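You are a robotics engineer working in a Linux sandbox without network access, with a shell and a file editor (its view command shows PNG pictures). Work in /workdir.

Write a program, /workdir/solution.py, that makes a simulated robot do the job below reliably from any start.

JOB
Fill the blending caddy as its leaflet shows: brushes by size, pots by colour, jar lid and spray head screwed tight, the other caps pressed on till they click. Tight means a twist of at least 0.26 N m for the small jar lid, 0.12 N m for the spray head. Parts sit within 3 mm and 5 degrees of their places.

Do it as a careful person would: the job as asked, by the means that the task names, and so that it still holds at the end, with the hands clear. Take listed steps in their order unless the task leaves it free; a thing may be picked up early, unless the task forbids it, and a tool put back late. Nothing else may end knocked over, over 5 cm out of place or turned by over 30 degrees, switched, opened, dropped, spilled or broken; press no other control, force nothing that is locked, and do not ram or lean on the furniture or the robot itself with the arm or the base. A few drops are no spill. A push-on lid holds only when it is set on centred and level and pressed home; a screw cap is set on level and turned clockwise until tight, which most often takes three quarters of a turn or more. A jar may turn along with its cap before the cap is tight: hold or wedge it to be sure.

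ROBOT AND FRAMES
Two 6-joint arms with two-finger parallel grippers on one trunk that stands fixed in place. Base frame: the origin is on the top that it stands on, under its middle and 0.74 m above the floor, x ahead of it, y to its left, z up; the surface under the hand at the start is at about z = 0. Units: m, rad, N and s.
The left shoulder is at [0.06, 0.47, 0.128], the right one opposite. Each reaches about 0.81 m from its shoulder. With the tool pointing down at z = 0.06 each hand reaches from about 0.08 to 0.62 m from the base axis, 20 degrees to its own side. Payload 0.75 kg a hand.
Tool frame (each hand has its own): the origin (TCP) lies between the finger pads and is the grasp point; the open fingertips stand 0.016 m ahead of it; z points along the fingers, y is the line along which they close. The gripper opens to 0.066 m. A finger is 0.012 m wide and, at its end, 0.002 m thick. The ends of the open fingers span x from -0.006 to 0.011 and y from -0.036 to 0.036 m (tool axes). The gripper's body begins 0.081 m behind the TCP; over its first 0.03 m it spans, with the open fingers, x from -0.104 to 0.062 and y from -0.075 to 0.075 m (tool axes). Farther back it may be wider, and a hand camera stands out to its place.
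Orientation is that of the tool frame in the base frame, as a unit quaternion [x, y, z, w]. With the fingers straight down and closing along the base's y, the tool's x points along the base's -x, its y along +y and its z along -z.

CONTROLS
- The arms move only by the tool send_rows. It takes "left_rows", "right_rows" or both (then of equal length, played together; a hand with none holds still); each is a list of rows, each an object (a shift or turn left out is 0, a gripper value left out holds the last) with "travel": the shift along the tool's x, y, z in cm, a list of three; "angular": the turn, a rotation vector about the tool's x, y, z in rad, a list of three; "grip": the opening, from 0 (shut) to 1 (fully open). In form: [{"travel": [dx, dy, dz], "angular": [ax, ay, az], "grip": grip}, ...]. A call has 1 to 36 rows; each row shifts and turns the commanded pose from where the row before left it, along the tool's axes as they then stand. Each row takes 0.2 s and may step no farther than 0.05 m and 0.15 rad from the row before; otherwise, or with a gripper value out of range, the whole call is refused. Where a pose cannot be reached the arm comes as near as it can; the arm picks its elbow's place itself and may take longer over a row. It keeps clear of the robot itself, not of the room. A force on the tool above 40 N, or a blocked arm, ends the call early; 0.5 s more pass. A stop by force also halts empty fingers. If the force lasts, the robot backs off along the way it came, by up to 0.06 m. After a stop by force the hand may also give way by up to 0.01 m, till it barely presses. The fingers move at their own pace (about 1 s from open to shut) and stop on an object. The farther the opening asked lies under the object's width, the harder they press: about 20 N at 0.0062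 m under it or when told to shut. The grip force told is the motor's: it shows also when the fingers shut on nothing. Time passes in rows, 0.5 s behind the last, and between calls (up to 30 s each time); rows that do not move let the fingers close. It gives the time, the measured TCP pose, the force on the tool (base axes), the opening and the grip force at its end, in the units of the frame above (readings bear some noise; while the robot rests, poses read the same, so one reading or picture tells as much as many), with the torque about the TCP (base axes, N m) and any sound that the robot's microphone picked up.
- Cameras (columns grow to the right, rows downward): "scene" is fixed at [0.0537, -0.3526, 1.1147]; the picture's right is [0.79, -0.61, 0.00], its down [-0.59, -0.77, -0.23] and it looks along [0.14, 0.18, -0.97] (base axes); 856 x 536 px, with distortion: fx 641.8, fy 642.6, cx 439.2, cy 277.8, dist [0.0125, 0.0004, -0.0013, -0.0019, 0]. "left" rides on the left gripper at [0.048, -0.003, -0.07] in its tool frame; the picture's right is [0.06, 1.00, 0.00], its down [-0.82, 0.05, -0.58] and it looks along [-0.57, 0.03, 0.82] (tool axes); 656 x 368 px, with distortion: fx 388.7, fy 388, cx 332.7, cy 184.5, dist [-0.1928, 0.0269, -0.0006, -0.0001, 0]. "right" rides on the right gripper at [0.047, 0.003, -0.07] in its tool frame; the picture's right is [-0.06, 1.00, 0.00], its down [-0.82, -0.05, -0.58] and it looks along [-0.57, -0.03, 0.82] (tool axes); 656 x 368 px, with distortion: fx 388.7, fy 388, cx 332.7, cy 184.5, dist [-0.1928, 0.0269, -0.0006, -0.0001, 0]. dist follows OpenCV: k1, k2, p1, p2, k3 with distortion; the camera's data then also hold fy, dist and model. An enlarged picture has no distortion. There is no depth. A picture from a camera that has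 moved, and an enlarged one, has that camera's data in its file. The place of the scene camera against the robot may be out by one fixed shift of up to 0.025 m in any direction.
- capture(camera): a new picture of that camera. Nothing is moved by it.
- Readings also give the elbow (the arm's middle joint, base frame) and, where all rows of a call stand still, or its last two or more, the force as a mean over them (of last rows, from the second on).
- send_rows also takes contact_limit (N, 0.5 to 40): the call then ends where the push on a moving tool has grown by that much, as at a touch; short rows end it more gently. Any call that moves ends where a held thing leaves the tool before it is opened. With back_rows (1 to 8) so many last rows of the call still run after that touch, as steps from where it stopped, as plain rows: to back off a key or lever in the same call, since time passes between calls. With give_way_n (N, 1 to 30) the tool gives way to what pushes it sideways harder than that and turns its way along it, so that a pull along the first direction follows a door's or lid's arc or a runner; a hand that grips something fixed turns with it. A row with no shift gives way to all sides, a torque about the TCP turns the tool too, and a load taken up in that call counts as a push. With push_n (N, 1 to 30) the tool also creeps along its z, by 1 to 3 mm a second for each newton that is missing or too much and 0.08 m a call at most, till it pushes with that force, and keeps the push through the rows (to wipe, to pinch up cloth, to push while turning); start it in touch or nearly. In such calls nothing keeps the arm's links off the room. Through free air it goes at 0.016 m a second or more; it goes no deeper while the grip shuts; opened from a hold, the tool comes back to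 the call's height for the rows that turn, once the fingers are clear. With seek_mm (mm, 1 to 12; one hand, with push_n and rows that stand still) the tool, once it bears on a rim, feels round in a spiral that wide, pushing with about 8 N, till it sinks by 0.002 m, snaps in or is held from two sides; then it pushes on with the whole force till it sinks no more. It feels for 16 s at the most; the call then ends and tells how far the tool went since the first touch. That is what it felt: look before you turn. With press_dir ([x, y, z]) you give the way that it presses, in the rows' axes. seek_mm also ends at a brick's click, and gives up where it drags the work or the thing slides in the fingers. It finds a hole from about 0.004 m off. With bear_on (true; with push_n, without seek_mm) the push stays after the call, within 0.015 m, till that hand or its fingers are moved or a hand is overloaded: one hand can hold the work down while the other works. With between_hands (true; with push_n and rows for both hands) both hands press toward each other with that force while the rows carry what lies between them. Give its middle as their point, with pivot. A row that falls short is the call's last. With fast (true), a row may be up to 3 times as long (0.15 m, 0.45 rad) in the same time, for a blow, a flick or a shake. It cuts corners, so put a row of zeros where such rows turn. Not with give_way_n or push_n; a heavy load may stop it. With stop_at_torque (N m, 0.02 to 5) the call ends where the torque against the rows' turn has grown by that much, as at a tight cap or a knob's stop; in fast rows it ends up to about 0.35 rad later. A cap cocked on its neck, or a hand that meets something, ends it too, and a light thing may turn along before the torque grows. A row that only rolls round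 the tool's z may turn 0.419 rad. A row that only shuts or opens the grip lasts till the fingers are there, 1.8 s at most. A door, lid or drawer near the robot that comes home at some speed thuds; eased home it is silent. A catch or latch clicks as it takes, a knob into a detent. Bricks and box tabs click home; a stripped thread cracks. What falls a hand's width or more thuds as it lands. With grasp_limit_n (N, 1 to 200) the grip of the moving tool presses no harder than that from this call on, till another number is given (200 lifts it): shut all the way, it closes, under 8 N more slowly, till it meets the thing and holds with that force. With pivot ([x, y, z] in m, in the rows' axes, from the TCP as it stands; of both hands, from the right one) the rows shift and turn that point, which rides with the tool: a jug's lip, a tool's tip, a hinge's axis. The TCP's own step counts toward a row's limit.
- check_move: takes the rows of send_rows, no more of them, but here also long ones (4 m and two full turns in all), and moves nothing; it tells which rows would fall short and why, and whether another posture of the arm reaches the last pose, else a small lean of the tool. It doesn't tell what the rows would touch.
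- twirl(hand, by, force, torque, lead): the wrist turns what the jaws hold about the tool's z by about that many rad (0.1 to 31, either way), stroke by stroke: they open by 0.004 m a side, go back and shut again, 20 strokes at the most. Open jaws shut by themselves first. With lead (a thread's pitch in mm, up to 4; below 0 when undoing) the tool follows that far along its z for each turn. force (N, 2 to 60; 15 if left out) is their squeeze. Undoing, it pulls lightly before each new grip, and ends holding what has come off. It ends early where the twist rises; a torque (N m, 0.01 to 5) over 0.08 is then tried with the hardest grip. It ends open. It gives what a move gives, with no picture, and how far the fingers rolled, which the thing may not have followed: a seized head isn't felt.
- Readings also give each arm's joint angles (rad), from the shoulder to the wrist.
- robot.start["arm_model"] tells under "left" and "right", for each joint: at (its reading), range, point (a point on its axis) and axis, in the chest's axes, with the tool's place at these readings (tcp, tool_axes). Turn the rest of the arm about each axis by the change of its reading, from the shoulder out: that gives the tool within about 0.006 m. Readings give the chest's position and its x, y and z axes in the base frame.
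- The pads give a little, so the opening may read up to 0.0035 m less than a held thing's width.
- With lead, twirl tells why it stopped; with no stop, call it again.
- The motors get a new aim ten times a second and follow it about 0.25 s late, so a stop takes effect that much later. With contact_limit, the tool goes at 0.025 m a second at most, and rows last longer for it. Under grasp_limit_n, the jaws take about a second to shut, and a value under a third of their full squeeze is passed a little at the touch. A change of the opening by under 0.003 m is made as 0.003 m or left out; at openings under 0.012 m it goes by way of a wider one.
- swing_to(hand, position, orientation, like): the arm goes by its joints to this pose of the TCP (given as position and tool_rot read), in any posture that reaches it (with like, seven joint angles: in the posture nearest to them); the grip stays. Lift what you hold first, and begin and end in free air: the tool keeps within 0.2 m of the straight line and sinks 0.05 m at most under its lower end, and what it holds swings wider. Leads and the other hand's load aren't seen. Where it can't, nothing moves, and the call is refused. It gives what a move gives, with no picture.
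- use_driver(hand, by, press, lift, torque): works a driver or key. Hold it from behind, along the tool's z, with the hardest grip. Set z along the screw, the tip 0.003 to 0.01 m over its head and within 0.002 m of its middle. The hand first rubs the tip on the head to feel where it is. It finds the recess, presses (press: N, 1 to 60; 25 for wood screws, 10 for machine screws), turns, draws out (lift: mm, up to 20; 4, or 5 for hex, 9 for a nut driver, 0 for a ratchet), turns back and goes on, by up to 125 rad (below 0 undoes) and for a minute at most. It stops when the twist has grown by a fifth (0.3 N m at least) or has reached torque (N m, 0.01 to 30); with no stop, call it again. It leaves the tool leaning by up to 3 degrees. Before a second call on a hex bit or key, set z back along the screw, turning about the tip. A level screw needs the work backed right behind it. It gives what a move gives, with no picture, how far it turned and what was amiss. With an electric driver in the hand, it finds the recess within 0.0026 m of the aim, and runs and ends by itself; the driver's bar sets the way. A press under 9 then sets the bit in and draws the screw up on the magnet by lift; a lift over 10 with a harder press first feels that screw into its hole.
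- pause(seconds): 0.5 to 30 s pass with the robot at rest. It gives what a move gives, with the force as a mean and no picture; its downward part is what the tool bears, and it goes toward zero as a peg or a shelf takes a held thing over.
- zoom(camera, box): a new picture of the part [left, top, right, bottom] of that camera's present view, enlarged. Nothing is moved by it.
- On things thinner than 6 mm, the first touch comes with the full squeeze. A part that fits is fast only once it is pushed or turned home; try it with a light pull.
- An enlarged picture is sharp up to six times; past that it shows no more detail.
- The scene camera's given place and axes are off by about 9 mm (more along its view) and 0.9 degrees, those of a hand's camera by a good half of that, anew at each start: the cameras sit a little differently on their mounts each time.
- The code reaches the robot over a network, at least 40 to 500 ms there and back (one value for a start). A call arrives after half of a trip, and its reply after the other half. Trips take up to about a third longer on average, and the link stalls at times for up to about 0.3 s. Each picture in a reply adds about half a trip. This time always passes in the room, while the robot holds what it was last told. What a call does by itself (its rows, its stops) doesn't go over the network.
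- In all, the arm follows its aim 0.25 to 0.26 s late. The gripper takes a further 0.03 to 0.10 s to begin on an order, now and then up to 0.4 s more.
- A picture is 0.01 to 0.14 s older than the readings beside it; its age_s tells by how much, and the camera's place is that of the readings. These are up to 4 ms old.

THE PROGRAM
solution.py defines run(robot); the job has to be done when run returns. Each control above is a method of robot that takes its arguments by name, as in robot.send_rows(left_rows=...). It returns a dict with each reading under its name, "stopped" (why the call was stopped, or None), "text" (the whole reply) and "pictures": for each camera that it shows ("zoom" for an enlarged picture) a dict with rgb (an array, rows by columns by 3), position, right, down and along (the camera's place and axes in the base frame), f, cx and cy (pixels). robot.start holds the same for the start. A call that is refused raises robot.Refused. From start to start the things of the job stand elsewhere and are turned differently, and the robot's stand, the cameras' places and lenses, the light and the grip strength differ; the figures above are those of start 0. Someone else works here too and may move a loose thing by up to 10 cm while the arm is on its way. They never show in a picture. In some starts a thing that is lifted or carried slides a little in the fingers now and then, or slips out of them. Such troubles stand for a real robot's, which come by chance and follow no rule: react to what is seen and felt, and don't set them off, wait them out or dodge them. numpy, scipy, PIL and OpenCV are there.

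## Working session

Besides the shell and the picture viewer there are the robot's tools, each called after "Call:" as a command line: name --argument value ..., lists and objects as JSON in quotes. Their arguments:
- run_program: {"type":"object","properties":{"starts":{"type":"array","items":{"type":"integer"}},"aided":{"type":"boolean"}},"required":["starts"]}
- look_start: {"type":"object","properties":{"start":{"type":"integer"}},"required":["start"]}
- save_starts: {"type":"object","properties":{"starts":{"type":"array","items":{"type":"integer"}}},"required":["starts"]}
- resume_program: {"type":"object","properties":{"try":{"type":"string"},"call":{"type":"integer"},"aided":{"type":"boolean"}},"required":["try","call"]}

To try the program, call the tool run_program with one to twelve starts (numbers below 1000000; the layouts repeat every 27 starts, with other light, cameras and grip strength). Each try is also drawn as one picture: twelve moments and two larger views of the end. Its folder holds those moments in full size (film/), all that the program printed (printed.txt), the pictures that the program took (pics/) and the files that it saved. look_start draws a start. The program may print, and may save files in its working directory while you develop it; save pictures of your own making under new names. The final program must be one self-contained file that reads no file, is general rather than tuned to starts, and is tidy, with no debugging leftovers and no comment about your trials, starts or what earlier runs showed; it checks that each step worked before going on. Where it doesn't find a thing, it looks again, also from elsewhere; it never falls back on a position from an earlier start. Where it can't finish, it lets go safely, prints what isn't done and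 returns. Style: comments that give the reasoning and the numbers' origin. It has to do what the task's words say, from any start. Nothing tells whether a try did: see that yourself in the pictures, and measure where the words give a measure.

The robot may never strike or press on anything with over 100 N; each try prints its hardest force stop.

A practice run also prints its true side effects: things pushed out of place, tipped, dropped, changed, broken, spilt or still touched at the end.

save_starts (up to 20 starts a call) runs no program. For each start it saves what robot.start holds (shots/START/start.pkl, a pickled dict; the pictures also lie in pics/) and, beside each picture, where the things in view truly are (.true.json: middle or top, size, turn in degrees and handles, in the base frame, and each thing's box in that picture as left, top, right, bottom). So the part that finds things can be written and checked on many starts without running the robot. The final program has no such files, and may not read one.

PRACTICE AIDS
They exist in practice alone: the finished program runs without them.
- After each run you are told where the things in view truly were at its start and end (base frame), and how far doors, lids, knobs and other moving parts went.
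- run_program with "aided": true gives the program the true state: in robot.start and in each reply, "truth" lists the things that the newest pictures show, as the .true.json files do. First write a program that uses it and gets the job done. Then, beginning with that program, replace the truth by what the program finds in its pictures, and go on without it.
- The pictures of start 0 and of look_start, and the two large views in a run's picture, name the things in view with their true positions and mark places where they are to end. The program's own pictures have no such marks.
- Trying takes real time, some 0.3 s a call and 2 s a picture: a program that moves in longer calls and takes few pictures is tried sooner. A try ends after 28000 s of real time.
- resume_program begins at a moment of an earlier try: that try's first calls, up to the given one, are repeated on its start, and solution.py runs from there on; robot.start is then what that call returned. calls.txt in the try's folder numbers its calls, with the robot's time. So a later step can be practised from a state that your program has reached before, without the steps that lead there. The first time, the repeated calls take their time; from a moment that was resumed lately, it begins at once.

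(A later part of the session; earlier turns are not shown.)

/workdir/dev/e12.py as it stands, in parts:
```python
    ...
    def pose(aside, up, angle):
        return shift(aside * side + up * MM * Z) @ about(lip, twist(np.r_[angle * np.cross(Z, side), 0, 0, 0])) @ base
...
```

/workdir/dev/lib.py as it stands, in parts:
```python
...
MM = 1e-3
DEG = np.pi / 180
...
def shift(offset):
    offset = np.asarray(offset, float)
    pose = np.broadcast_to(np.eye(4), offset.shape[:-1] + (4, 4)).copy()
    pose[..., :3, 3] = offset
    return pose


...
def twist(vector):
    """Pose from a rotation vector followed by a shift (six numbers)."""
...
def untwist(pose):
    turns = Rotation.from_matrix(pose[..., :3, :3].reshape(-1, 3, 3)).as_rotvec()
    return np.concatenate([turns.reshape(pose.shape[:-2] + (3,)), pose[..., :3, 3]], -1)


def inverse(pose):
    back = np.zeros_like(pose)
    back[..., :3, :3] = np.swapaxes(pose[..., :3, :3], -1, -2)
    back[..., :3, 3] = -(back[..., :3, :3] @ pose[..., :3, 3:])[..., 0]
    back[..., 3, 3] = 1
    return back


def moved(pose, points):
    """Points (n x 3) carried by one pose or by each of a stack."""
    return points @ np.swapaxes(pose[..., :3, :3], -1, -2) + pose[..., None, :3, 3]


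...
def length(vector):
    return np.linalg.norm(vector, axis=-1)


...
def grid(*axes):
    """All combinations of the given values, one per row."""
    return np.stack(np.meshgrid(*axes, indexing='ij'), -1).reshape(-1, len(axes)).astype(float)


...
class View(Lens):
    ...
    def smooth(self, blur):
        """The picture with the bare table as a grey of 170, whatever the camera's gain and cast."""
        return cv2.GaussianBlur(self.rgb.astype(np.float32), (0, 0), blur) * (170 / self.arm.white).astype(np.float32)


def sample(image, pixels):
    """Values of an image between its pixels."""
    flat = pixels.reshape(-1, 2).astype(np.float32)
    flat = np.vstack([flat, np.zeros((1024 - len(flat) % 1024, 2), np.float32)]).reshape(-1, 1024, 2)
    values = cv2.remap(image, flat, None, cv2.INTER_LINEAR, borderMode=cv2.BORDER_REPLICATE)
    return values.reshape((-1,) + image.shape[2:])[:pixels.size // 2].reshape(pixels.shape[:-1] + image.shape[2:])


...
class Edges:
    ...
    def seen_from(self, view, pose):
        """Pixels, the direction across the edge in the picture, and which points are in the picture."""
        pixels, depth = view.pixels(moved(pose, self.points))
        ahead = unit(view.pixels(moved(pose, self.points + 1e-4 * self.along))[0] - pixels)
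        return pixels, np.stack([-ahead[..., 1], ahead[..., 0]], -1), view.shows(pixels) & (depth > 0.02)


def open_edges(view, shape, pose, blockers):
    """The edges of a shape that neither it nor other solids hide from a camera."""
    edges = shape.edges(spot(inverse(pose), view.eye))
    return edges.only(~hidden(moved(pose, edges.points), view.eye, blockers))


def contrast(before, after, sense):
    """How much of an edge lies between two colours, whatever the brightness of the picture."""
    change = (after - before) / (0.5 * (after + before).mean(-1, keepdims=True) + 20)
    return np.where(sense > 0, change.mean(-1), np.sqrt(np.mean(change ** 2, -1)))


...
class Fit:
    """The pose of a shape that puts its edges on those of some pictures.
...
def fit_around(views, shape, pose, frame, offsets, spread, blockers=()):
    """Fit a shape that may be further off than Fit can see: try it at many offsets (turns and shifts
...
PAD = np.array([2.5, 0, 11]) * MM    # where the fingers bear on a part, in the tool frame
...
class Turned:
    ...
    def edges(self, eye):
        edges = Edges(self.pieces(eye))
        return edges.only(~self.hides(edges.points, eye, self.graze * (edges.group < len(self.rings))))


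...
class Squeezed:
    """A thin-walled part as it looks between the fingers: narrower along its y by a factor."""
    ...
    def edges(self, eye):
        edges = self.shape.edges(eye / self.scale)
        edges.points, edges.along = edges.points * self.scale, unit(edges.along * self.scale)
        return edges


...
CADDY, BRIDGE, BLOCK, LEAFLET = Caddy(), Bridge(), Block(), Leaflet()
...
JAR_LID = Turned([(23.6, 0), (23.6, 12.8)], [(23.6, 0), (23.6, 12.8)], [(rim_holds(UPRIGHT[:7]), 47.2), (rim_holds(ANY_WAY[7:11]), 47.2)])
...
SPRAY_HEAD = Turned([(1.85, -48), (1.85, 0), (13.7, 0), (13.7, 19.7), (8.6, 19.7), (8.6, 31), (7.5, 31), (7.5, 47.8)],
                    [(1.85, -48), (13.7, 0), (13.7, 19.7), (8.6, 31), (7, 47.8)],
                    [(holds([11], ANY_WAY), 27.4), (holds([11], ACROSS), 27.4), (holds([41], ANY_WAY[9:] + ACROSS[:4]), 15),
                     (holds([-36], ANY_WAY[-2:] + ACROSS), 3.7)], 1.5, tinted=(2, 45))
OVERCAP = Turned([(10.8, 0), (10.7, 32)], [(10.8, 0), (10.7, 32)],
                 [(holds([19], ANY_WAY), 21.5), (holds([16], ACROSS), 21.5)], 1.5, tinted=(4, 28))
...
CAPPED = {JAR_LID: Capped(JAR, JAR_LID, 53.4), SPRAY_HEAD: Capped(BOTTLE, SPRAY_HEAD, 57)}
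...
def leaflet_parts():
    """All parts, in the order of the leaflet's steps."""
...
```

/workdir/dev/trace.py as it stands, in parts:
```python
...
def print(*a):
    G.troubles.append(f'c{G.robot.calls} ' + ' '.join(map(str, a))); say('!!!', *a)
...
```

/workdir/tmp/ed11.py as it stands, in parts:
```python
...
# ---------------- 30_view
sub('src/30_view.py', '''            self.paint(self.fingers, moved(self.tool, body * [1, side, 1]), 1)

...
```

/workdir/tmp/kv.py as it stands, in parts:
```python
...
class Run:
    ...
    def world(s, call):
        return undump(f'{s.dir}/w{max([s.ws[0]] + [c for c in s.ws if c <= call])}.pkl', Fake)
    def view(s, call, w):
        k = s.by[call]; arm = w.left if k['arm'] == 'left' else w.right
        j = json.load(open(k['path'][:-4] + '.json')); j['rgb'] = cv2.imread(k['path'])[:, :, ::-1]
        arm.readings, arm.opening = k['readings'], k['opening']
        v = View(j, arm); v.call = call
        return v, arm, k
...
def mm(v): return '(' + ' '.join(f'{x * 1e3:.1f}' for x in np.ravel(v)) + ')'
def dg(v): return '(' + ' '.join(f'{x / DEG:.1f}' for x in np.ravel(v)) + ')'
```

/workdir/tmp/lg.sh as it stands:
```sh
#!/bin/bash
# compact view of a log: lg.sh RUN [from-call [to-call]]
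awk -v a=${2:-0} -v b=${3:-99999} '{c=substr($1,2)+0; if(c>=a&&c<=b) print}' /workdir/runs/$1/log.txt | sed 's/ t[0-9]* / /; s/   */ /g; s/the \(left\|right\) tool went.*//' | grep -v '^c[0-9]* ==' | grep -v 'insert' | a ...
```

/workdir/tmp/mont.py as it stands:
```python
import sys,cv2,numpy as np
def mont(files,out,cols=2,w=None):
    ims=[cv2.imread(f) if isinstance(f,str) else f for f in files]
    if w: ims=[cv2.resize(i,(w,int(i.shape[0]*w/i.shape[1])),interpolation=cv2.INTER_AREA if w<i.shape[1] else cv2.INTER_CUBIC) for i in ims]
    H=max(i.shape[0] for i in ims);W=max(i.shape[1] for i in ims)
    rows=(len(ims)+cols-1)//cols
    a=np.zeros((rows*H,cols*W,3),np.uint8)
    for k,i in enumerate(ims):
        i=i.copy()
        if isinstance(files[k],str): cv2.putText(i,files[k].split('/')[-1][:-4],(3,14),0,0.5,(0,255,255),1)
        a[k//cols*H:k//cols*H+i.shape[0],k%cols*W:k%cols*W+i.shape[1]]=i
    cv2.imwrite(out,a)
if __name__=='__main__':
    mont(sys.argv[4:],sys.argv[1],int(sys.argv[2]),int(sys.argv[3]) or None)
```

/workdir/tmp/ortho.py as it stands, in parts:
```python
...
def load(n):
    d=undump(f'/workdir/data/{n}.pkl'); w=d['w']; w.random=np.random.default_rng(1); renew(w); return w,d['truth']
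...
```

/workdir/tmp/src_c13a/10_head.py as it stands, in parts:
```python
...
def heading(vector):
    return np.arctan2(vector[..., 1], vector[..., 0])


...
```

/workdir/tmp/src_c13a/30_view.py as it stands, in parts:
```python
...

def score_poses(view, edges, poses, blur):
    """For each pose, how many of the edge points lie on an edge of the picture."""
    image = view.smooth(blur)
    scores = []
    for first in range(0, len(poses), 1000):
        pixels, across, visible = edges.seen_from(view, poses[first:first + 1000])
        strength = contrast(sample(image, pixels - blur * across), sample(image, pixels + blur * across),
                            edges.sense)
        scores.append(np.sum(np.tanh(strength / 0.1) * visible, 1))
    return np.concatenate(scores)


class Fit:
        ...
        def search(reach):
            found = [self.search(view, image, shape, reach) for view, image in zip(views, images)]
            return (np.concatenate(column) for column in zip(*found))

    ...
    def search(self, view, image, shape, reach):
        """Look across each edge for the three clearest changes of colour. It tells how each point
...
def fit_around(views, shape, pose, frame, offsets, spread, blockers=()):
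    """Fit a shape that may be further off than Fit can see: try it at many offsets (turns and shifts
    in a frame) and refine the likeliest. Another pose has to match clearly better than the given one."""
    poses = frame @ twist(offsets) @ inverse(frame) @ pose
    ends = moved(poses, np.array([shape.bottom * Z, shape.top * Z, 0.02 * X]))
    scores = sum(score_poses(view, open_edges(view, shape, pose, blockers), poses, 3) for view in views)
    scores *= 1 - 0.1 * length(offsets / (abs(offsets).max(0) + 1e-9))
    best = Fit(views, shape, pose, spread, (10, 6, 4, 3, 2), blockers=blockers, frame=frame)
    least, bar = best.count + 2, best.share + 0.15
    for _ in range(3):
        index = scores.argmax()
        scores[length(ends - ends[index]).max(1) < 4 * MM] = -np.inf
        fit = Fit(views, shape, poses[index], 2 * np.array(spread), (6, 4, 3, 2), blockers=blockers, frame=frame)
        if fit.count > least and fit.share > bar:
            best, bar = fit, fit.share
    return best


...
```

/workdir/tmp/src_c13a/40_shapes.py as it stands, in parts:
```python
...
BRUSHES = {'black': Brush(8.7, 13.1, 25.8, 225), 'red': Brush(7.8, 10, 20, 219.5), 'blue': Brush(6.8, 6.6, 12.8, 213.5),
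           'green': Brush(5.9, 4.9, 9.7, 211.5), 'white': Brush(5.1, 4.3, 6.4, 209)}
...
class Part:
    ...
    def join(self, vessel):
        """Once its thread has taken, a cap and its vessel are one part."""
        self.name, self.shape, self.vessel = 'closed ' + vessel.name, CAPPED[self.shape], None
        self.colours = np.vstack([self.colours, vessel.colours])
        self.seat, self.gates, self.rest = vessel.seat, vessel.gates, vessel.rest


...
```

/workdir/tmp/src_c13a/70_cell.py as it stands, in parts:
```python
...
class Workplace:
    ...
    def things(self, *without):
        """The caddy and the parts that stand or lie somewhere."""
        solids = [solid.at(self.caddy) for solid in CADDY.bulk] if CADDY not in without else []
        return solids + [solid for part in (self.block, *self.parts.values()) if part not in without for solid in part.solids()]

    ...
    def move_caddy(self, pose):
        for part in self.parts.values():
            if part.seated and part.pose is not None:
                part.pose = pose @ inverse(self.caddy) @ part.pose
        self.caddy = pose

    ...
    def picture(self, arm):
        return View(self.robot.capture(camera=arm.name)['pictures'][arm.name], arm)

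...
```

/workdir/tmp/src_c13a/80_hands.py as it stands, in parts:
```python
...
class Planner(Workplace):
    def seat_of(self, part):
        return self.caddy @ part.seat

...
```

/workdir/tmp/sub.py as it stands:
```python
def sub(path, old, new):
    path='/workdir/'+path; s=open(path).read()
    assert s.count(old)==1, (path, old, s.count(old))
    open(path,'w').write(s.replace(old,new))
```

```bash
cd /workdir/tmp; export OMP_NUM_THREADS=1; cat > b1.py <<'EOF'
from kv import *
import lib
def score2(view, edges, poses, blur, toll):
    image = view.smooth(blur); scores = []
    for first in range(0, len(poses), 1000):
        pixels, across, visible = edges.seen_from(view, poses[first:first + 1000])
        strength = contrast(sample(image, pixels - blur * across), sample(image, pixels + blur * across), edges.sense)
        scores.append(np.sum((np.tanh(strength / 0.1) - toll) * visible, 1))
    return np.concatenate(scores)
def fa2(views, shape, pose, frame, offsets, spread, blockers=(), toll=0.5):
    poses = frame @ twist(offsets) @ inverse(frame) @ pose
    ends = moved(poses, np.array([shape.bottom * Z, shape.top * Z, 0.02 * X]))
    scores = sum(score2(view, open_edges(view, shape, pose, blockers), poses, 3, toll) for view in views)
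    scores -= 0.1 * abs(scores.max()) * length(offsets / (abs(offsets).max(0) + 1e-9))
    best = Fit(views, shape, pose, spread, (10, 6, 4, 3, 2), blockers=blockers, frame=frame)
    least, bar = best.count + 2, best.share + 0.15
    for _ in range(3):
        index = scores.argmax()
        scores[length(ends - ends[index]).max(1) < 4 * MM] = -np.inf
        fit = Fit(views, shape, poses[index], 2 * np.array(spread), (6, 4, 3, 2), blockers=blockers, frame=frame)
        if fit.count > least and fit.share > bar:
            best, bar = fit, fit.share
    return best
shapes={n:p.shape for n,p in leaflet_parts().items()}; shapes['closed jar']=CAPPED[JAR_LID]; shapes['closed bottle']=CAPPED[SPRAY_HEAD]
for d in sorted(sum((glob.glob(f'/workdir/runs/{r}_*') for r in sys.argv[1:]),[])):
    try: r=Run(os.path.basename(d))
    except Exception as e: print(d,e); continue
    if not r.ws: continue
    w=r.world(r.ws[0]); helds={int(os.path.basename(p)[1:5]) for p in glob.glob(d+'/c*_held.jpg')}
    for k in r.kept:
        if k['call'] not in helds or not k['held'] or 'path' not in k: continue
        v,arm,k=r.view(k['call'],w); shape=s0=shapes[k['held']]
        if shape is OVERCAP: shape=Squeezed(shape,min((arm.opening+.0005)/.0215,1))
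        slides, swings = np.arange(-9, 10, 1.5) * MM, np.arange(-24, 25, 2) * (1.8 if shape is BRIDGE else 1) * DEG
        a=([v], shape, v.tool @ k['first'], v.tool @ shift(PAD), grid([0], swings, [0], slides, [0], slides), np.r_[np.minimum([0.015, 0.025, 0.015], MM / s0.reach), MM, 0.4 * MM, MM])
        f0,f1=fit_around(*a),fa2(*a)
        df=untwist(inverse(f0.pose)@f1.pose)
        if length(df[:3])>1*DEG or length(df[3:])>.001 or shape is BRIDGE and f1.share<.6: print(os.path.basename(d),k['call'],k['held'],f'{f0.count:.0f}/{len(f0.hits)} -> {f1.count:.0f}/{len(f1.hits)}',dg(df[:3]),mm(df[3:]),flush=True)
EOF
(timeout 550 python3 b1.py 053 > b1a.txt 2>&1 &) ; timeout 550 python3 b1.py 052 051 > b1b.txt 2>&1; cat b1a.txt b1b.txt
```

```text
053_start28 1601 overcap 49/52 -> 53/55 (-0.1 0.3 -0.0) (0.6 0.0 1.2)
053_start28 1630 overcap 45/53 -> 49/56 (0.0 0.6 0.1) (1.1 0.1 2.2)
053_start32 708 blue brush 76/92 -> 89/91 (4.0 -2.5 0.0) (-0.0 -0.5 -1.7)
053_start32 1196 closed jar 56/56 -> 56/56 (0.1 -1.9 -0.0) (1.9 0.1 0.2)
053_start32 1252 spray head 39/43 -> 22/24 (0.4 -6.6 -1.5) (7.5 0.7 7.4)
053_start33 125 bridge 44/92 -> 81/85 (0.1 -13.4 -2.2) (1.5 -0.6 1.5)
053_start36 219 black brush 37/87 -> 54/77 (0.1 3.6 -0.0) (-4.2 -1.0 -10.2)
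053_start36 1342 overcap 58/73 -> 67/70 (0.4 2.0 0.3) (-0.3 -0.0 0.0)
053_start39 1098 blue lid 50/50 -> 49/49 (-0.4 -14.2 0.0) (1.5 -0.0 -0.0)
053_start40 124 bridge 43/110 -> 73/89 (-0.0 -19.0 -1.5) (1.5 -0.5 3.6)
053_start40 564 red brush 82/97 -> 76/87 (-0.3 0.0 -0.1) (0.5 2.5 7.4)
053_start40 1006 red brush 76/91 -> 76/87 (0.6 0.0 -0.0) (0.3 1.7 5.3)
053_start40 1134 red brush 83/91 -> 82/83 (0.1 0.0 -0.0) (0.2 1.0 3.1)
053_start40 1446 red brush 74/92 -> 70/84 (0.3 -0.0 -0.1) (0.6 3.1 9.6)
053_start40 1579 red brush 82/88 -> 81/84 (-0.0 0.0 0.0) (0.2 0.9 2.7)
053_start40 1754 red brush 76/89 -> 77/89 (0.6 -0.1 -0.1) (-0.0 0.3 1.3)
053_start40 1884 red brush 78/93 -> 77/85 (0.3 -0.0 -0.0) (0.2 1.3 4.8)
053_start40 3318 blue brush 92/94 -> 92/94 (-0.9 0.4 0.1) (-0.0 -0.0 -0.2)
053_start40 3747 blue brush 92/92 -> 93/93 (-1.3 0.6 0.0) (-0.2 -0.3 -1.0)
053_start40 4052 blue brush 96/102 -> 91/91 (1.3 -0.6 -0.0) (1.3 3.0 7.2)
053_start40 4499 green brush 71/81 -> 50/73 (-5.2 2.5 0.0) (-4.7 -11.0 1.1)
053_start47 948 overcap 48/52 -> 46/53 (0.2 -2.0 -0.1) (-0.8 -0.1 -2.6)
052_start14 1125 overcap 52/54 -> 54/56 (0.1 0.4 -0.1) (0.7 0.1 2.1)
052_start15 1450 red brush 73/90 -> 78/88 (0.1 0.0 0.0) (0.0 -1.5 3.9)
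052_start16 1254 closed bottle 97/130 -> 49/73 (-1.0 -0.6 -0.6) (0.6 -1.5 1.4)
052_start18 1324 blue brush 84/97 -> 80/87 (-0.2 0.1 0.0) (-1.1 -2.2 6.6)
052_start21 145 bridge 50/95 -> 50/95 (0.0 0.0 0.0) (0.0 0.0 0.0)
052_start21 166 bridge 38/93 -> 52/85 (0.1 4.4 -0.2) (9.8 -0.1 -3.7)
052_start21 188 bridge 37/93 -> 52/84 (0.1 5.1 -0.6) (9.9 -0.3 -3.2)
052_start21 212 bridge 29/93 -> 51/85 (0.0 5.2 -0.6) (9.9 -0.4 -3.1)
052_start21 244 bridge 47/96 -> 58/88 (0.1 -0.2 -0.0) (10.2 0.0 0.0)
052_start21 266 bridge 40/89 -> 55/86 (0.0 2.3 -0.4) (9.8 -0.3 -1.9)
052_start21 288 bridge 28/89 -> 54/85 (0.1 5.6 -0.1) (9.9 -0.4 -2.7)
052_start21 312 bridge 33/89 -> 52/85 (0.1 5.5 -0.6) (9.8 -0.4 -3.2)
052_start21 345 bridge 53/92 -> 53/92 (0.0 0.0 0.0) (0.0 -0.0 0.0)
052_start21 367 bridge 42/89 -> 54/85 (0.0 4.5 -0.1) (9.8 0.1 -3.3)
052_start21 388 bridge 38/89 -> 38/89 (0.0 0.0 0.0) (0.0 0.0 0.0)
052_start21 413 bridge 33/88 -> 51/84 (-0.1 6.5 1.4) (10.0 0.9 -3.9)
052_start21 446 bridge 51/96 -> 60/88 (0.0 0.5 0.2) (8.5 0.2 -0.7)
052_start21 468 bridge 37/92 -> 51/84 (0.0 4.4 -0.3) (10.1 -0.2 -3.0)
052_start21 490 bridge 39/92 -> 51/83 (-0.1 4.9 1.3) (10.1 0.6 -2.5)
052_start21 516 bridge 37/92 -> 50/85 (-0.0 4.3 1.2) (9.8 0.7 -2.8)
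052_start21 1859 purple lid 43/53 -> 48/49 (-1.3 5.3 0.1) (-1.2 0.0 2.5)
052_start24 1680 green brush 48/87 -> 57/81 (5.3 -0.2 0.1) (0.3 12.6 7.5)
```

```bash
cd /workdir/tmp; export OMP_NUM_THREADS=1; ./lg.sh 052_start21 90 200 | cut -c1-160 | head -40; python3 mont.py m.png 2 656 ../runs/052_start21/c0145_held.jpg ../runs/052_start21/c0166_held.jpg ../runs/053_start39/c1098_held.jpg ../runs/053_start32/c1252_held.jpg
```

```text
 |prepared [] -0.6725000000000028
c90 take overcap right lean -80 head -90 w 21.5 gap 7.0 at (491.0 -171.6 10.3) |sight 90/107 m0.65 moved (0.1 0.1 1.7) |held w 19.0 off (0.8 -0.0 -0.3) ease 0.6
c113 take bridge right lean -15 head -90 w 34.0 gap 7.0 at (349.1 -348.6 0.1) |sight 146/168 m0.59 moved (-0.1 0.0 0.1) 
c121 !!! Trouble: the right arm was stopped: stopped in row 1 (right hand): the force on the tool passed its limit at 42 N (the readings are from after the stop
c134 take bridge right lean -15 head -90 w 34.0 gap 7.0 at (349.0 -348.6 0.1) |sight 102/167 m0.45 moved (3.8 -8.6 1.3) |held w 33.0 off (-0.6 -0.0 0.0) ease 1.
```

View /workdir/tmp/m.png

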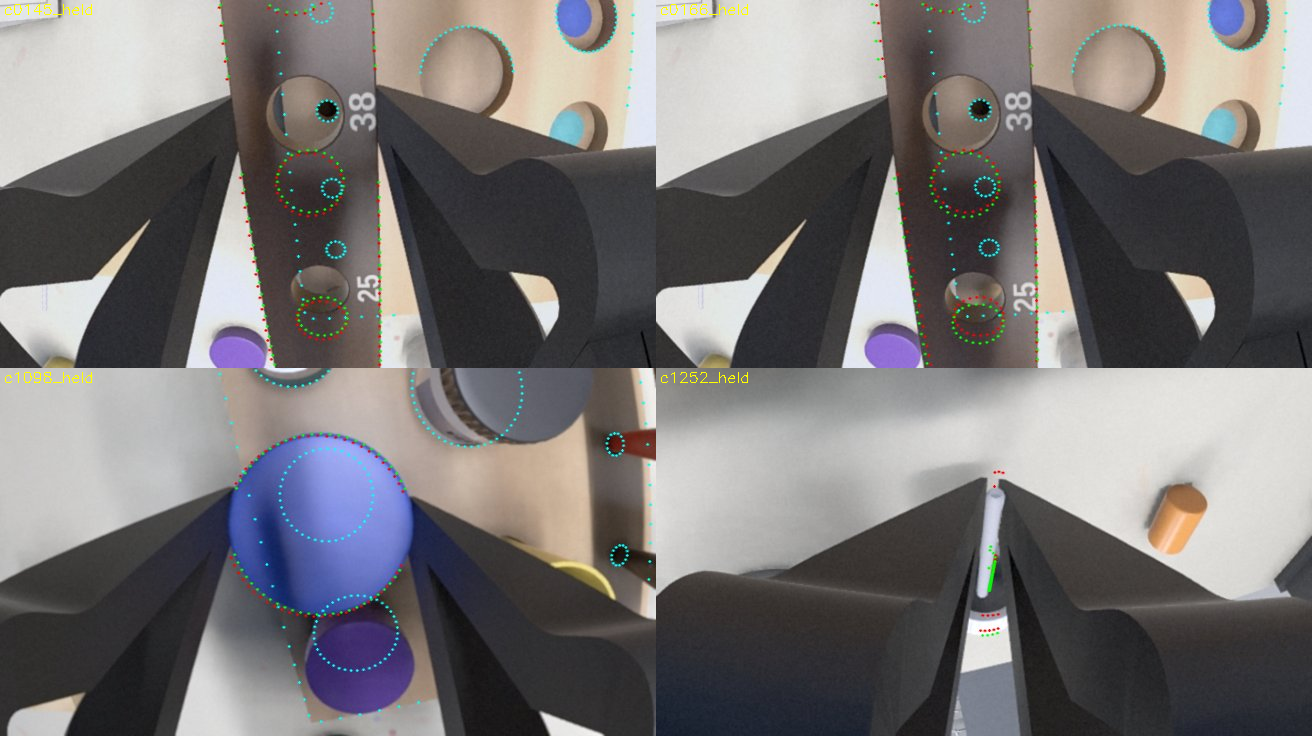

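```bash
cd /workdir/tmp; grep -E "^c(109[0-9]|11[0-3][0-9]) " ../runs/053_start39/log.txt | cut -c1-170; grep -E "^c(70[0-9]|71[0-9]|72[0-9]) " ../runs/053_start32/log.txt | cut -c1-170;  grep -E "^c(21[0-9]|22[0-9]|23[0-9]) " ../runs/053_start36/log.txt | cut -c1-170; grep -E "^c(12[0-9]|13[0-9]|14[0-9]) " ../runs/053_start33/log.txt | cut -c1-170
```

```text
c1094 t1742   held w 42.3 off (-1.1 0.0 -1.5) ease 1.0
c1097 t1753  insert blue lid ease 1.0
c1098 t1753   in hand 50/50 slip (-0.4 -2.7 -0.2) (0.0 0.7 1.2) w 42.3
c1098 t1753   caddy 22/38 seat moved (-0.2 -0.3 0.5)
c1107 t1763   descend touch 10 -> 8.2 side (-0.4 1.4) BLOCKED
c1110 t1766     ['heard: snap']
c1111 t1767   press (clicked before False) -> True at (-0.1 -0.6 -1.3)
c1114 t1770   seated blue lid 67/67 merit 0.57 off (-0.9 -0.4 0.0) (0.0 0.1 0.0) mid (-0.9 -0.4)
c1114 t1770 == teal lid
c1114 t1770  take teal lid right lean -20 head 15 w 43.0 gap 7.0 at (284.0 87.6 0.7)
c1117 t1781   sight 53/56 merit 0.51 moved (0.5 -0.1 -0.1) turned (-0.0 -0.0 -0.0)
c1122 t1788   held w 42.3 off (-1.0 0.0 0.1) ease 1.0
c1124 t1796  insert teal lid ease 1.0
c1125 t1796   in hand 47/49 slip (-0.1 -0.3 -0.1) (0.4 0.3 0.4) w 42.3
c1125 t1796   caddy 24/48 seat moved (0.3 -0.5 0.1)
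c1136 t1808     ['heard: snap']
c1138 t1810   descend touch 10 -> -0.4 side (-0.1 0.8)
c1139 t1811   press (clicked before True) -> True at (-0.4 0.4 -0.2)
c702 t892   descend touch 14 -> 14.0 side (0.6 0.0) BLOCKED
c703 t894 !!! Trouble: the blue brush does not go in.
c708 t906   in hand 76/92 slip (-0.2 -0.6 -0.6) (-0.5 -0.5 -0.9) w 12.2
c715 t913   descend touch 4 -> 6.0 side (0.2 -0.4)
c210 t375  take black brush right lean -55 head 80 w 17.4 gap 7.0 at (131.1 -245.1 11.8)
c213 t388   sight 29/44 merit 0.37 moved (1.8 -0.5 -0.1) turned (-0.0 -0.0 -0.0)
c218 t393   held w 16.9 off (0.4 0.0 -1.1) ease 1.0
c218 t393  insert black brush ease 1.0
c219 t393   in hand 37/87 slip (0.4 2.8 0.5) (0.3 0.3 -1.0) w 16.9
c219 t393   caddy 68/71 seat moved (-0.0 -0.2 0.2)
c223 t398   descend touch 77 -> 0.3 side (-0.4 0.1)
c226 t401   seated black brush 41/52 merit 0.41 off (1.3 1.0 0.1) (1.7 0.0 0.1) mid (1.4 -2.4) true (-1.3 -1.7) tilt 2 yaw 1
c226 t401 == red brush
c226 t401  take red brush right lean -75 head -160 w 15.6 gap 7.0 at (208.1 -475.9 23.9)
c229 t412   sight 96/104 merit 0.70 moved (0.4 0.7 -1.0) turned (0.1 -0.6 -0.5)
c234 t418   held w 15.4 off (0.4 0.0 -0.7) ease 1.0
c236 t423  insert red brush ease 1.0
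c237 t423   in hand 87/92 slip (-0.0 -0.5 -0.0) (-0.7 0.1 -0.5) w 15.4
c237 t423   caddy 13/13 seat moved (0.5 0.4 -0.0)
c122 t292   held w 33.3 off (-0.6 0.0 -0.7) ease 1.0
c124 t299  insert bridge ease 1.0
c125 t299   in hand 44/92 slip (0.3 -0.3 -1.1) (0.1 0.2 0.6) w 33.3
c125 t299   caddy 113/116 seat moved (-0.3 0.1 0.1)
c134 t309   descend touch 16 -> 14.1 side (-0.3 -0.1) BLOCKED
c134 t309   tap
c146 t321   descend touch 15 -> 7.0 side (-2.0 -0.9) BLOCKED
c146 t321   tap
```

```bash
cd /workdir/tmp; export OMP_NUM_THREADS=1; python3 - <<'EOF'
from sub import sub
s=open('b1.py').read()
s=s.replace("    scores -= 0.1 * abs(scores.max()) * length(offsets / (abs(offsets).max(0) + 1e-9))\n","    costs = 0.1 * length(offsets / (abs(offsets).max(0) + 1e-9))\n    scores -= 2 * abs(scores.max()) * costs\n")
s=s.replace("best.share + 0.15","best.share + 0.1").replace("fit.share > bar:","fit.share - costs[index] > bar:").replace("best, bar = fit, fit.share","best, bar = fit, fit.share - costs[index]")
s=s.replace("dg(df[:3]),mm(df[3:]),flush","*[dg(x[:3])+mm(x[3:]) for f in (f0,f1) for x in [untwist(shift(-PAD)@inverse(v.tool)@f.pose@inverse(k['first'])@shift(PAD))]],flush")
s=s.replace("if length(df[:3])>1*DEG or length(df[3:])>.001 or","if 'start21' not in d and 'start40' not in d and length(df[:3])>1.5*DEG or 'start21' not in d and 'start40' not in d and length(df[3:])>.0025 or 'start21' not in d and")
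open('b1.py','w').write(s)
EOF
(timeout 550 python3 b1.py 053 > b1a.txt 2>&1 &) ; timeout 550 python3 b1.py 052 051 > b1b.txt 2>&1; cat b1a.txt b1b.txt
```

```text
053_start32 1252 spray head 39/43 -> 22/24 (-1.9 12.4 -0.2)(-8.6 -1.6 -9.2) (-0.5 5.8 -0.7)(-6.5 -0.3 4.3)
053_start33 125 bridge 44/92 -> 81/85 (0.3 -0.3 -1.1)(0.1 0.2 0.6) (-0.5 -13.7 1.0)(0.8 -0.3 -0.3)
053_start36 219 black brush 37/87 -> 54/77 (0.4 2.8 0.5)(0.3 0.3 -1.0) (0.6 6.3 1.0)(-9.7 -0.6 3.1)
053_start36 1342 overcap 58/73 -> 67/70 (0.2 0.9 0.4)(-0.3 0.2 -0.4) (0.4 3.1 0.0)(-0.3 0.1 -0.8)
053_start39 1098 blue lid 50/50 -> 41/49 (-0.4 -2.7 -0.2)(0.0 0.7 1.2) (-0.4 0.3 -0.2)(-0.1 0.6 0.5)
053_start47 948 overcap 48/52 -> 46/54 (-1.0 2.8 -1.4)(-3.5 1.0 0.5) (-1.3 1.2 -1.5)(-4.0 1.0 1.5)
052_start14 911 spray head 106/146 -> 124/144 (0.0 1.0 -0.2)(-0.4 0.3 1.2) (-0.0 3.8 -0.1)(-1.3 0.3 2.3)
052_start15 1450 red brush 73/90 -> 73/83 (-0.1 -18.9 -0.2)(-2.9 0.3 1.2) (-0.1 -18.6 -0.2)(1.8 0.4 -2.9)
052_start15 1460 red brush 39/91 -> 18/84 (0.4 11.0 0.6)(9.6 0.1 9.4) (-1.3 -0.6 -1.8)(-0.8 -0.4 -0.9)
052_start18 1324 blue brush 84/97 -> 80/87 (-0.0 -9.9 0.1)(-10.2 0.4 2.4) (-0.0 -10.1 0.1)(-4.3 0.5 -1.4)
052_start19 190 black brush 52/101 -> 64/97 (0.1 0.0 0.2)(0.3 0.3 -0.6) (0.4 2.0 0.7)(2.0 0.6 1.5)
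052_start24 1101 closed bottle 116/143 -> 106/137 (0.2 -0.1 0.3)(-6.5 -0.0 3.9) (0.3 0.6 0.3)(-1.9 0.2 -1.2)
052_start24 1680 green brush 48/87 -> 57/81 (-0.2 19.2 -0.1)(5.8 0.5 7.2) (0.5 14.0 0.7)(9.1 0.0 0.7)
```

```bash
cd /workdir/tmp; export OMP_NUM_THREADS=1; python3 - <<'EOF'
from sub import sub
import os; os.chdir('/workdir')
sub('src/30_view.py','''def score_poses(view, edges, poses, blur):
    """For each pose, how many of the edge points lie on an edge of the picture."""''','''def score_poses(view, edges, poses, blur, toll=0):
    """For each pose, how many of the edge points lie on an edge of the picture. With a toll on each
    point in view, a pose gains nothing by merely bringing more of them into the picture."""''')
sub('src/30_view.py','np.sum(np.tanh(strength / 0.1) * visible, 1)','np.sum((np.tanh(strength / 0.1) - toll) * visible, 1)')
sub('src/30_view.py','''poses, 3) for view in views)
    scores *= 1 - 0.1 * length(offsets / (abs(offsets).max(0) + 1e-9))
''','''poses, 3, 0.5) for view in views)
    costs = 0.1 * length(offsets / (abs(offsets).max(0) + 1e-9))    # small offsets are the likelier ones
    scores -= 2 * abs(scores.max()) * costs
''')
sub('src/30_view.py','best.share + 0.15','best.share + 0.1')
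sub('src/30_view.py','''        if fit.count > least and fit.share > bar:
            best, bar = fit, fit.share
''','''        if fit.count > least and fit.share - costs[index] > bar:
            best, bar = fit, fit.share - costs[index]
''')
EOF
cd /workdir; python3 build.py dev/trace.py; python3 - <<'EOF'
import pickle
k=pickle.load(open('/workdir/runs/053_start43/kept.pkl','rb'))
print([t for t in k[-1]['truth'] if 'brush' in t['name']][:3])
EOF
```

```text
[{'name': 'brush bridge', 'centre': [0.347, -0.123, 0.079], 'size': [0.284, 0.034, 0.01], 'yaw': -93.0, 'tilt': 0, 'foot_top_z': [0.074, 0.084]}, {'name': 'white blending brush', 'centre': [0.352, -0.028, 0.116], 'size': [0.013, 0.01, 0.207], 'yaw': 98.0, 'tilt': 0, 'foot_top_z': [0.012, 0.219]}, {'name': 'green blending brush', 'centre': [0.349, -0.066, 0.117], 'size': [0.019, 0.012, 0.21], 'yaw': 86.0, 'tilt': 0, 'foot_top_z': [0.012, 0.222]}]
```

```bash
cd /workdir/tmp; export OMP_NUM_THREADS=1; cat > b2.py <<'EOF'
from kv import *
for d in sorted(sum((glob.glob(f'/workdir/runs/{r}_*') for r in sys.argv[1:]),[])):
    log=open(d+'/log.txt').read() if os.path.exists(d+'/log.txt') else ''
    m=re.search(r'c(\d+) t\d+ == final look',log); m2=re.search(r'c(\d+) t\d+  to do',log)
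    if not m or not m2: continue
    c0,c1=int(m[1]),int(m2[1]); r=Run(os.path.basename(d)); w=r.world(c0)
    ks=[k for k in r.kept if c0<k['call']<=c1][-6:]; w.move_caddy(ks[-1]['caddy'])
    vs=[r.view(k['call'],w)[0] for k in ks]; T={}
    for k in r.kept:
        if k['call']<=c1:
            for t in k['truth']: T[t['name']]=t
    out=[]
    for col in BRUSHES:
        p=w.parts[col+' brush']; t=T[col+' blending brush']; ty=(t['yaw']-T['blending caddy']['yaw']+90)%180-90
        pose=w.seat_of(p); res=[]
        fit=Fit(vs,p.shape,pose,[0.025, 0.025, 0.02, 2 * MM, 2 * MM, MM], (12, 8, 5, 3, 2), w.things(p), pose @ shift(p.shape.top / 3 * Z))
        f2=Fit(vs,p.shape,fit.pose,[0.01, 0.01, 0.3, MM, MM, MM], (8, 5, 3, 3, 2, 2), w.things(p), pose @ shift(p.shape.top / 3 * Z))
        y=heading((inverse(w.caddy)@f2.pose)[:3,0])/DEG
        out.append(f'{col[:3]} {ty:4.0f} {y:5.1f}±{np.sqrt(f2.covariance[2,2])/DEG:.1f}')
    print(os.path.basename(d)[:3],os.path.basename(d)[9:],' | '.join(out),flush=True)
EOF
(timeout 550 python3 b2.py 053 > b1a.txt 2>&1 &) ; timeout 550 python3 b2.py 052 > b1b.txt 2>&1; sleep 5; cat b1a.txt b1b.txt
```

```text
053 28 bla    0   1.4±0.2 | red    1   0.8±0.3 | blu    0   5.2±0.5 | gre    1   1.4±0.8 | whi    1  -4.5±1.2
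053 32 bla    0  -2.8±0.3 | red    1   2.9±0.3 | blu    0  10.3±0.6 | gre    0  -1.1±0.8 | whi    6  14.2±1.9
053 33 bla    0  -1.2±0.4 | red    2  -5.7±0.3 | blu    0 -12.2±0.6 | gre    1 -10.4±1.2 | whi   -1  -1.3±2.4
053 36 bla    1  -1.1±0.2 | red    0   5.6±0.4 | blu  -26  11.8±0.7 | gre    1   1.8±1.1 | whi   -3  -6.8±2.2
053 39 bla    0  -6.3±0.3 | red    0   0.6±0.3 | blu    0   4.4±0.6 | gre    2  -5.6±1.1 | whi    0   1.3±2.5
053 40 bla  -75   4.4±0.4 | red  -34   3.4±0.4 | blu   -8  -2.0±0.6 | gre    1  13.2±1.0 | whi  -76  -4.3±2.9
053 43 bla    2  -0.6±0.3 | red    0  -1.5±0.4 | blu    0  -9.3±0.6 | gre   -1 -10.9±1.0 | whi   11  -2.3±1.2
053 47 bla    0  -0.3±0.4 | red    1   0.4±0.5 | blu    0   2.8±0.8 | gre    2  -0.0±0.9 | whi   -6 -18.0±1.7
053 50 bla   19   1.6±0.2 | red    2  -1.1±0.3 | blu    1  -3.2±0.5 | gre    0  14.2±0.8 | whi   -2  13.9±1.6
053 53 bla    0   1.9±0.3 | red    0   1.0±0.3 | blu    4   5.3±0.5 | gre    1   1.7±0.9 | whi    0 -15.4±2.0
053 54 bla    1  -1.5±0.4 | red    1  -1.4±0.5 | blu    0  -9.2±0.6 | gre   -6  -7.6±1.0 | whi    0   1.6±1.3
052 14 bla    1  -3.3±0.2 | red    0  -4.0±0.4 | blu    0 -14.4±0.8 | gre    1  17.5±1.1 | whi   20  14.9±1.6
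052 15 bla   -3  -6.6±0.3 | red    0   0.6±0.4 | blu    0 -16.4±0.7 | gre    8  -4.7±0.8 | whi   -1  -6.2±1.3
052 16 bla    7   6.2±0.3 | red    1  -0.9±0.3 | blu    1 -13.7±0.6 | gre  -12  -0.5±1.0 | whi   16  21.9±2.4
052 17 bla    0  -0.3±0.2 | red    1  -6.0±0.3 | blu  -14 -23.0±0.7 | gre   16   3.9±0.7 | whi   19   3.7±2.2
052 18 bla    0   0.4±0.3 | red    1  -5.5±0.3 | blu    0 -11.1±0.5 | gre    0  -0.2±0.7 | whi   11  19.8±1.4
052 19 bla   -5  -3.2±0.2 | red    0  -1.1±0.3 | blu  -11  -6.4±0.7 | gre   -5 -20.7±0.8 | whi   -3  -2.0±1.5
052 21 bla    0   0.2±0.3 | red    2   6.7±0.4 | blu  -12  -1.9±0.6 | gre  -12 -18.3±1.1 | whi    6   0.8±1.7
052 24 bla    0  -2.6±0.4 | red    0   0.8±0.3 | blu    0   3.7±0.7 | gre    0 -11.2±1.1 | whi    0   0.4±2.1
```

```bash
cd /workdir; ls pics | head; ls tmp/*.png tmp/*.jpg 2>/dev/null | head -40; ls runs | head -20; ls runs/001*/pics runs/002*/pics | head -40; cat dev/e15.py | head -40
```

```text
tmp/a.jpg
tmp/a.png
tmp/b.jpg
tmp/b.png
tmp/c.png
tmp/f_0_left.png
tmp/f_0_right.png
tmp/f_12_left.png
tmp/f_12_right.png
tmp/f_7_left.png
tmp/f_7_right.png
tmp/f_9_left.png
tmp/f_9_right.png
tmp/m.png
tmp/o.png
tmp/sc0.png
tmp/sc1.png
tmp/sc2.png
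tmp/sc3.png
tmp/sc4.png
tmp/sc5.png
tmp/sc6.png
tmp/sc7.png
tmp/sc8.png
tmp/sc9.png
tmp/v00.png
tmp/v01.png
tmp/v02.png
tmp/v03.png
tmp/v04.png
tmp/v05.png
tmp/v06.png
tmp/v07.png
tmp/v08.png
tmp/v09.png
tmp/v10.png
tmp/v11.png
tmp/v12.png
002_start1
004_start4
005_start4
006_start4
007_start6
007_start7
008_start2
008_start25
009_start10
010_start3
010_start8
011_start0
011_start12
012_start12
013_start12
014_start12
015_start12
016_start12
017_start0
018_start0
runs/002_start1/pics:
000_left.json
000_left.png
000_right.json
000_right.png
000_scene.json
000_scene.png
def run(robot):
    w = Job(robot); rng = np.random.default_rng(1); out = []; t0 = time.time()
    for a in w.arms: w.park(a)
    w.stocked = True; w.caddy = shift([2, 2, 0])
    for arm in w.arms:
        side = 1 if arm is w.left else -1
        for home in ([.25, 0, .2], [.3, side * .22, .22]):
            w.go(arm, arm.angles_for(shift(home) @ turn(2, -side * .8) @ DOWN), .05)
            n = 20000; x, y, z, tilt, az, roll = rng.uniform([-.05, -.2, .02, 0, 0, 0], [.25, .2, .25, 60, 360, 360], (n, 6)).T
            if home[1]: y = side * (y + .36); x = x * 1.3
            tools = shift(np.c_[x, y, z]) @ turn(2, az * DEG) @ turn(1, np.pi - tilt * DEG) @ turn(2, roll * DEG)
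            A = arm.angles_for(tools); A = A[~np.isnan(A).any(1)]
            sp = Space(arm, w.furniture()[3:12], .05); g = sp.gaps(A, False)
            A = A[(g[:, :-2].min(1) < .0) & (g[:, -2] > 0) & (abs(A - arm.angles).max(1) < 2.2)]
            for goal in A[:170]:
                path = np.linspace(arm.readings, goal, 37)[1:]; poses = arm.stated_tool(path); last = arm.sent; rows = []
                for p in poses:
                    s = untwist(inverse(last) @ p); last = p; rows.append({'travel': (s[3:] * 100).tolist(), 'angular': s[:3].tolist()})
                try: r = robot.check_move(**{arm.name + '_rows': rows}); text = r['text']
                except robot.Refused as e: text = 'REFUSED ' + str(e)
                out.append((arm.name, path, text))
                if time.time() - t0 > 900: break
        w.park(arm)
    pickle.dump(out, open('probe.pkl', 'wb')); print(len(out), time.time() - t0)ls: cannot access 'runs/001*/pics': No such file or directory
```

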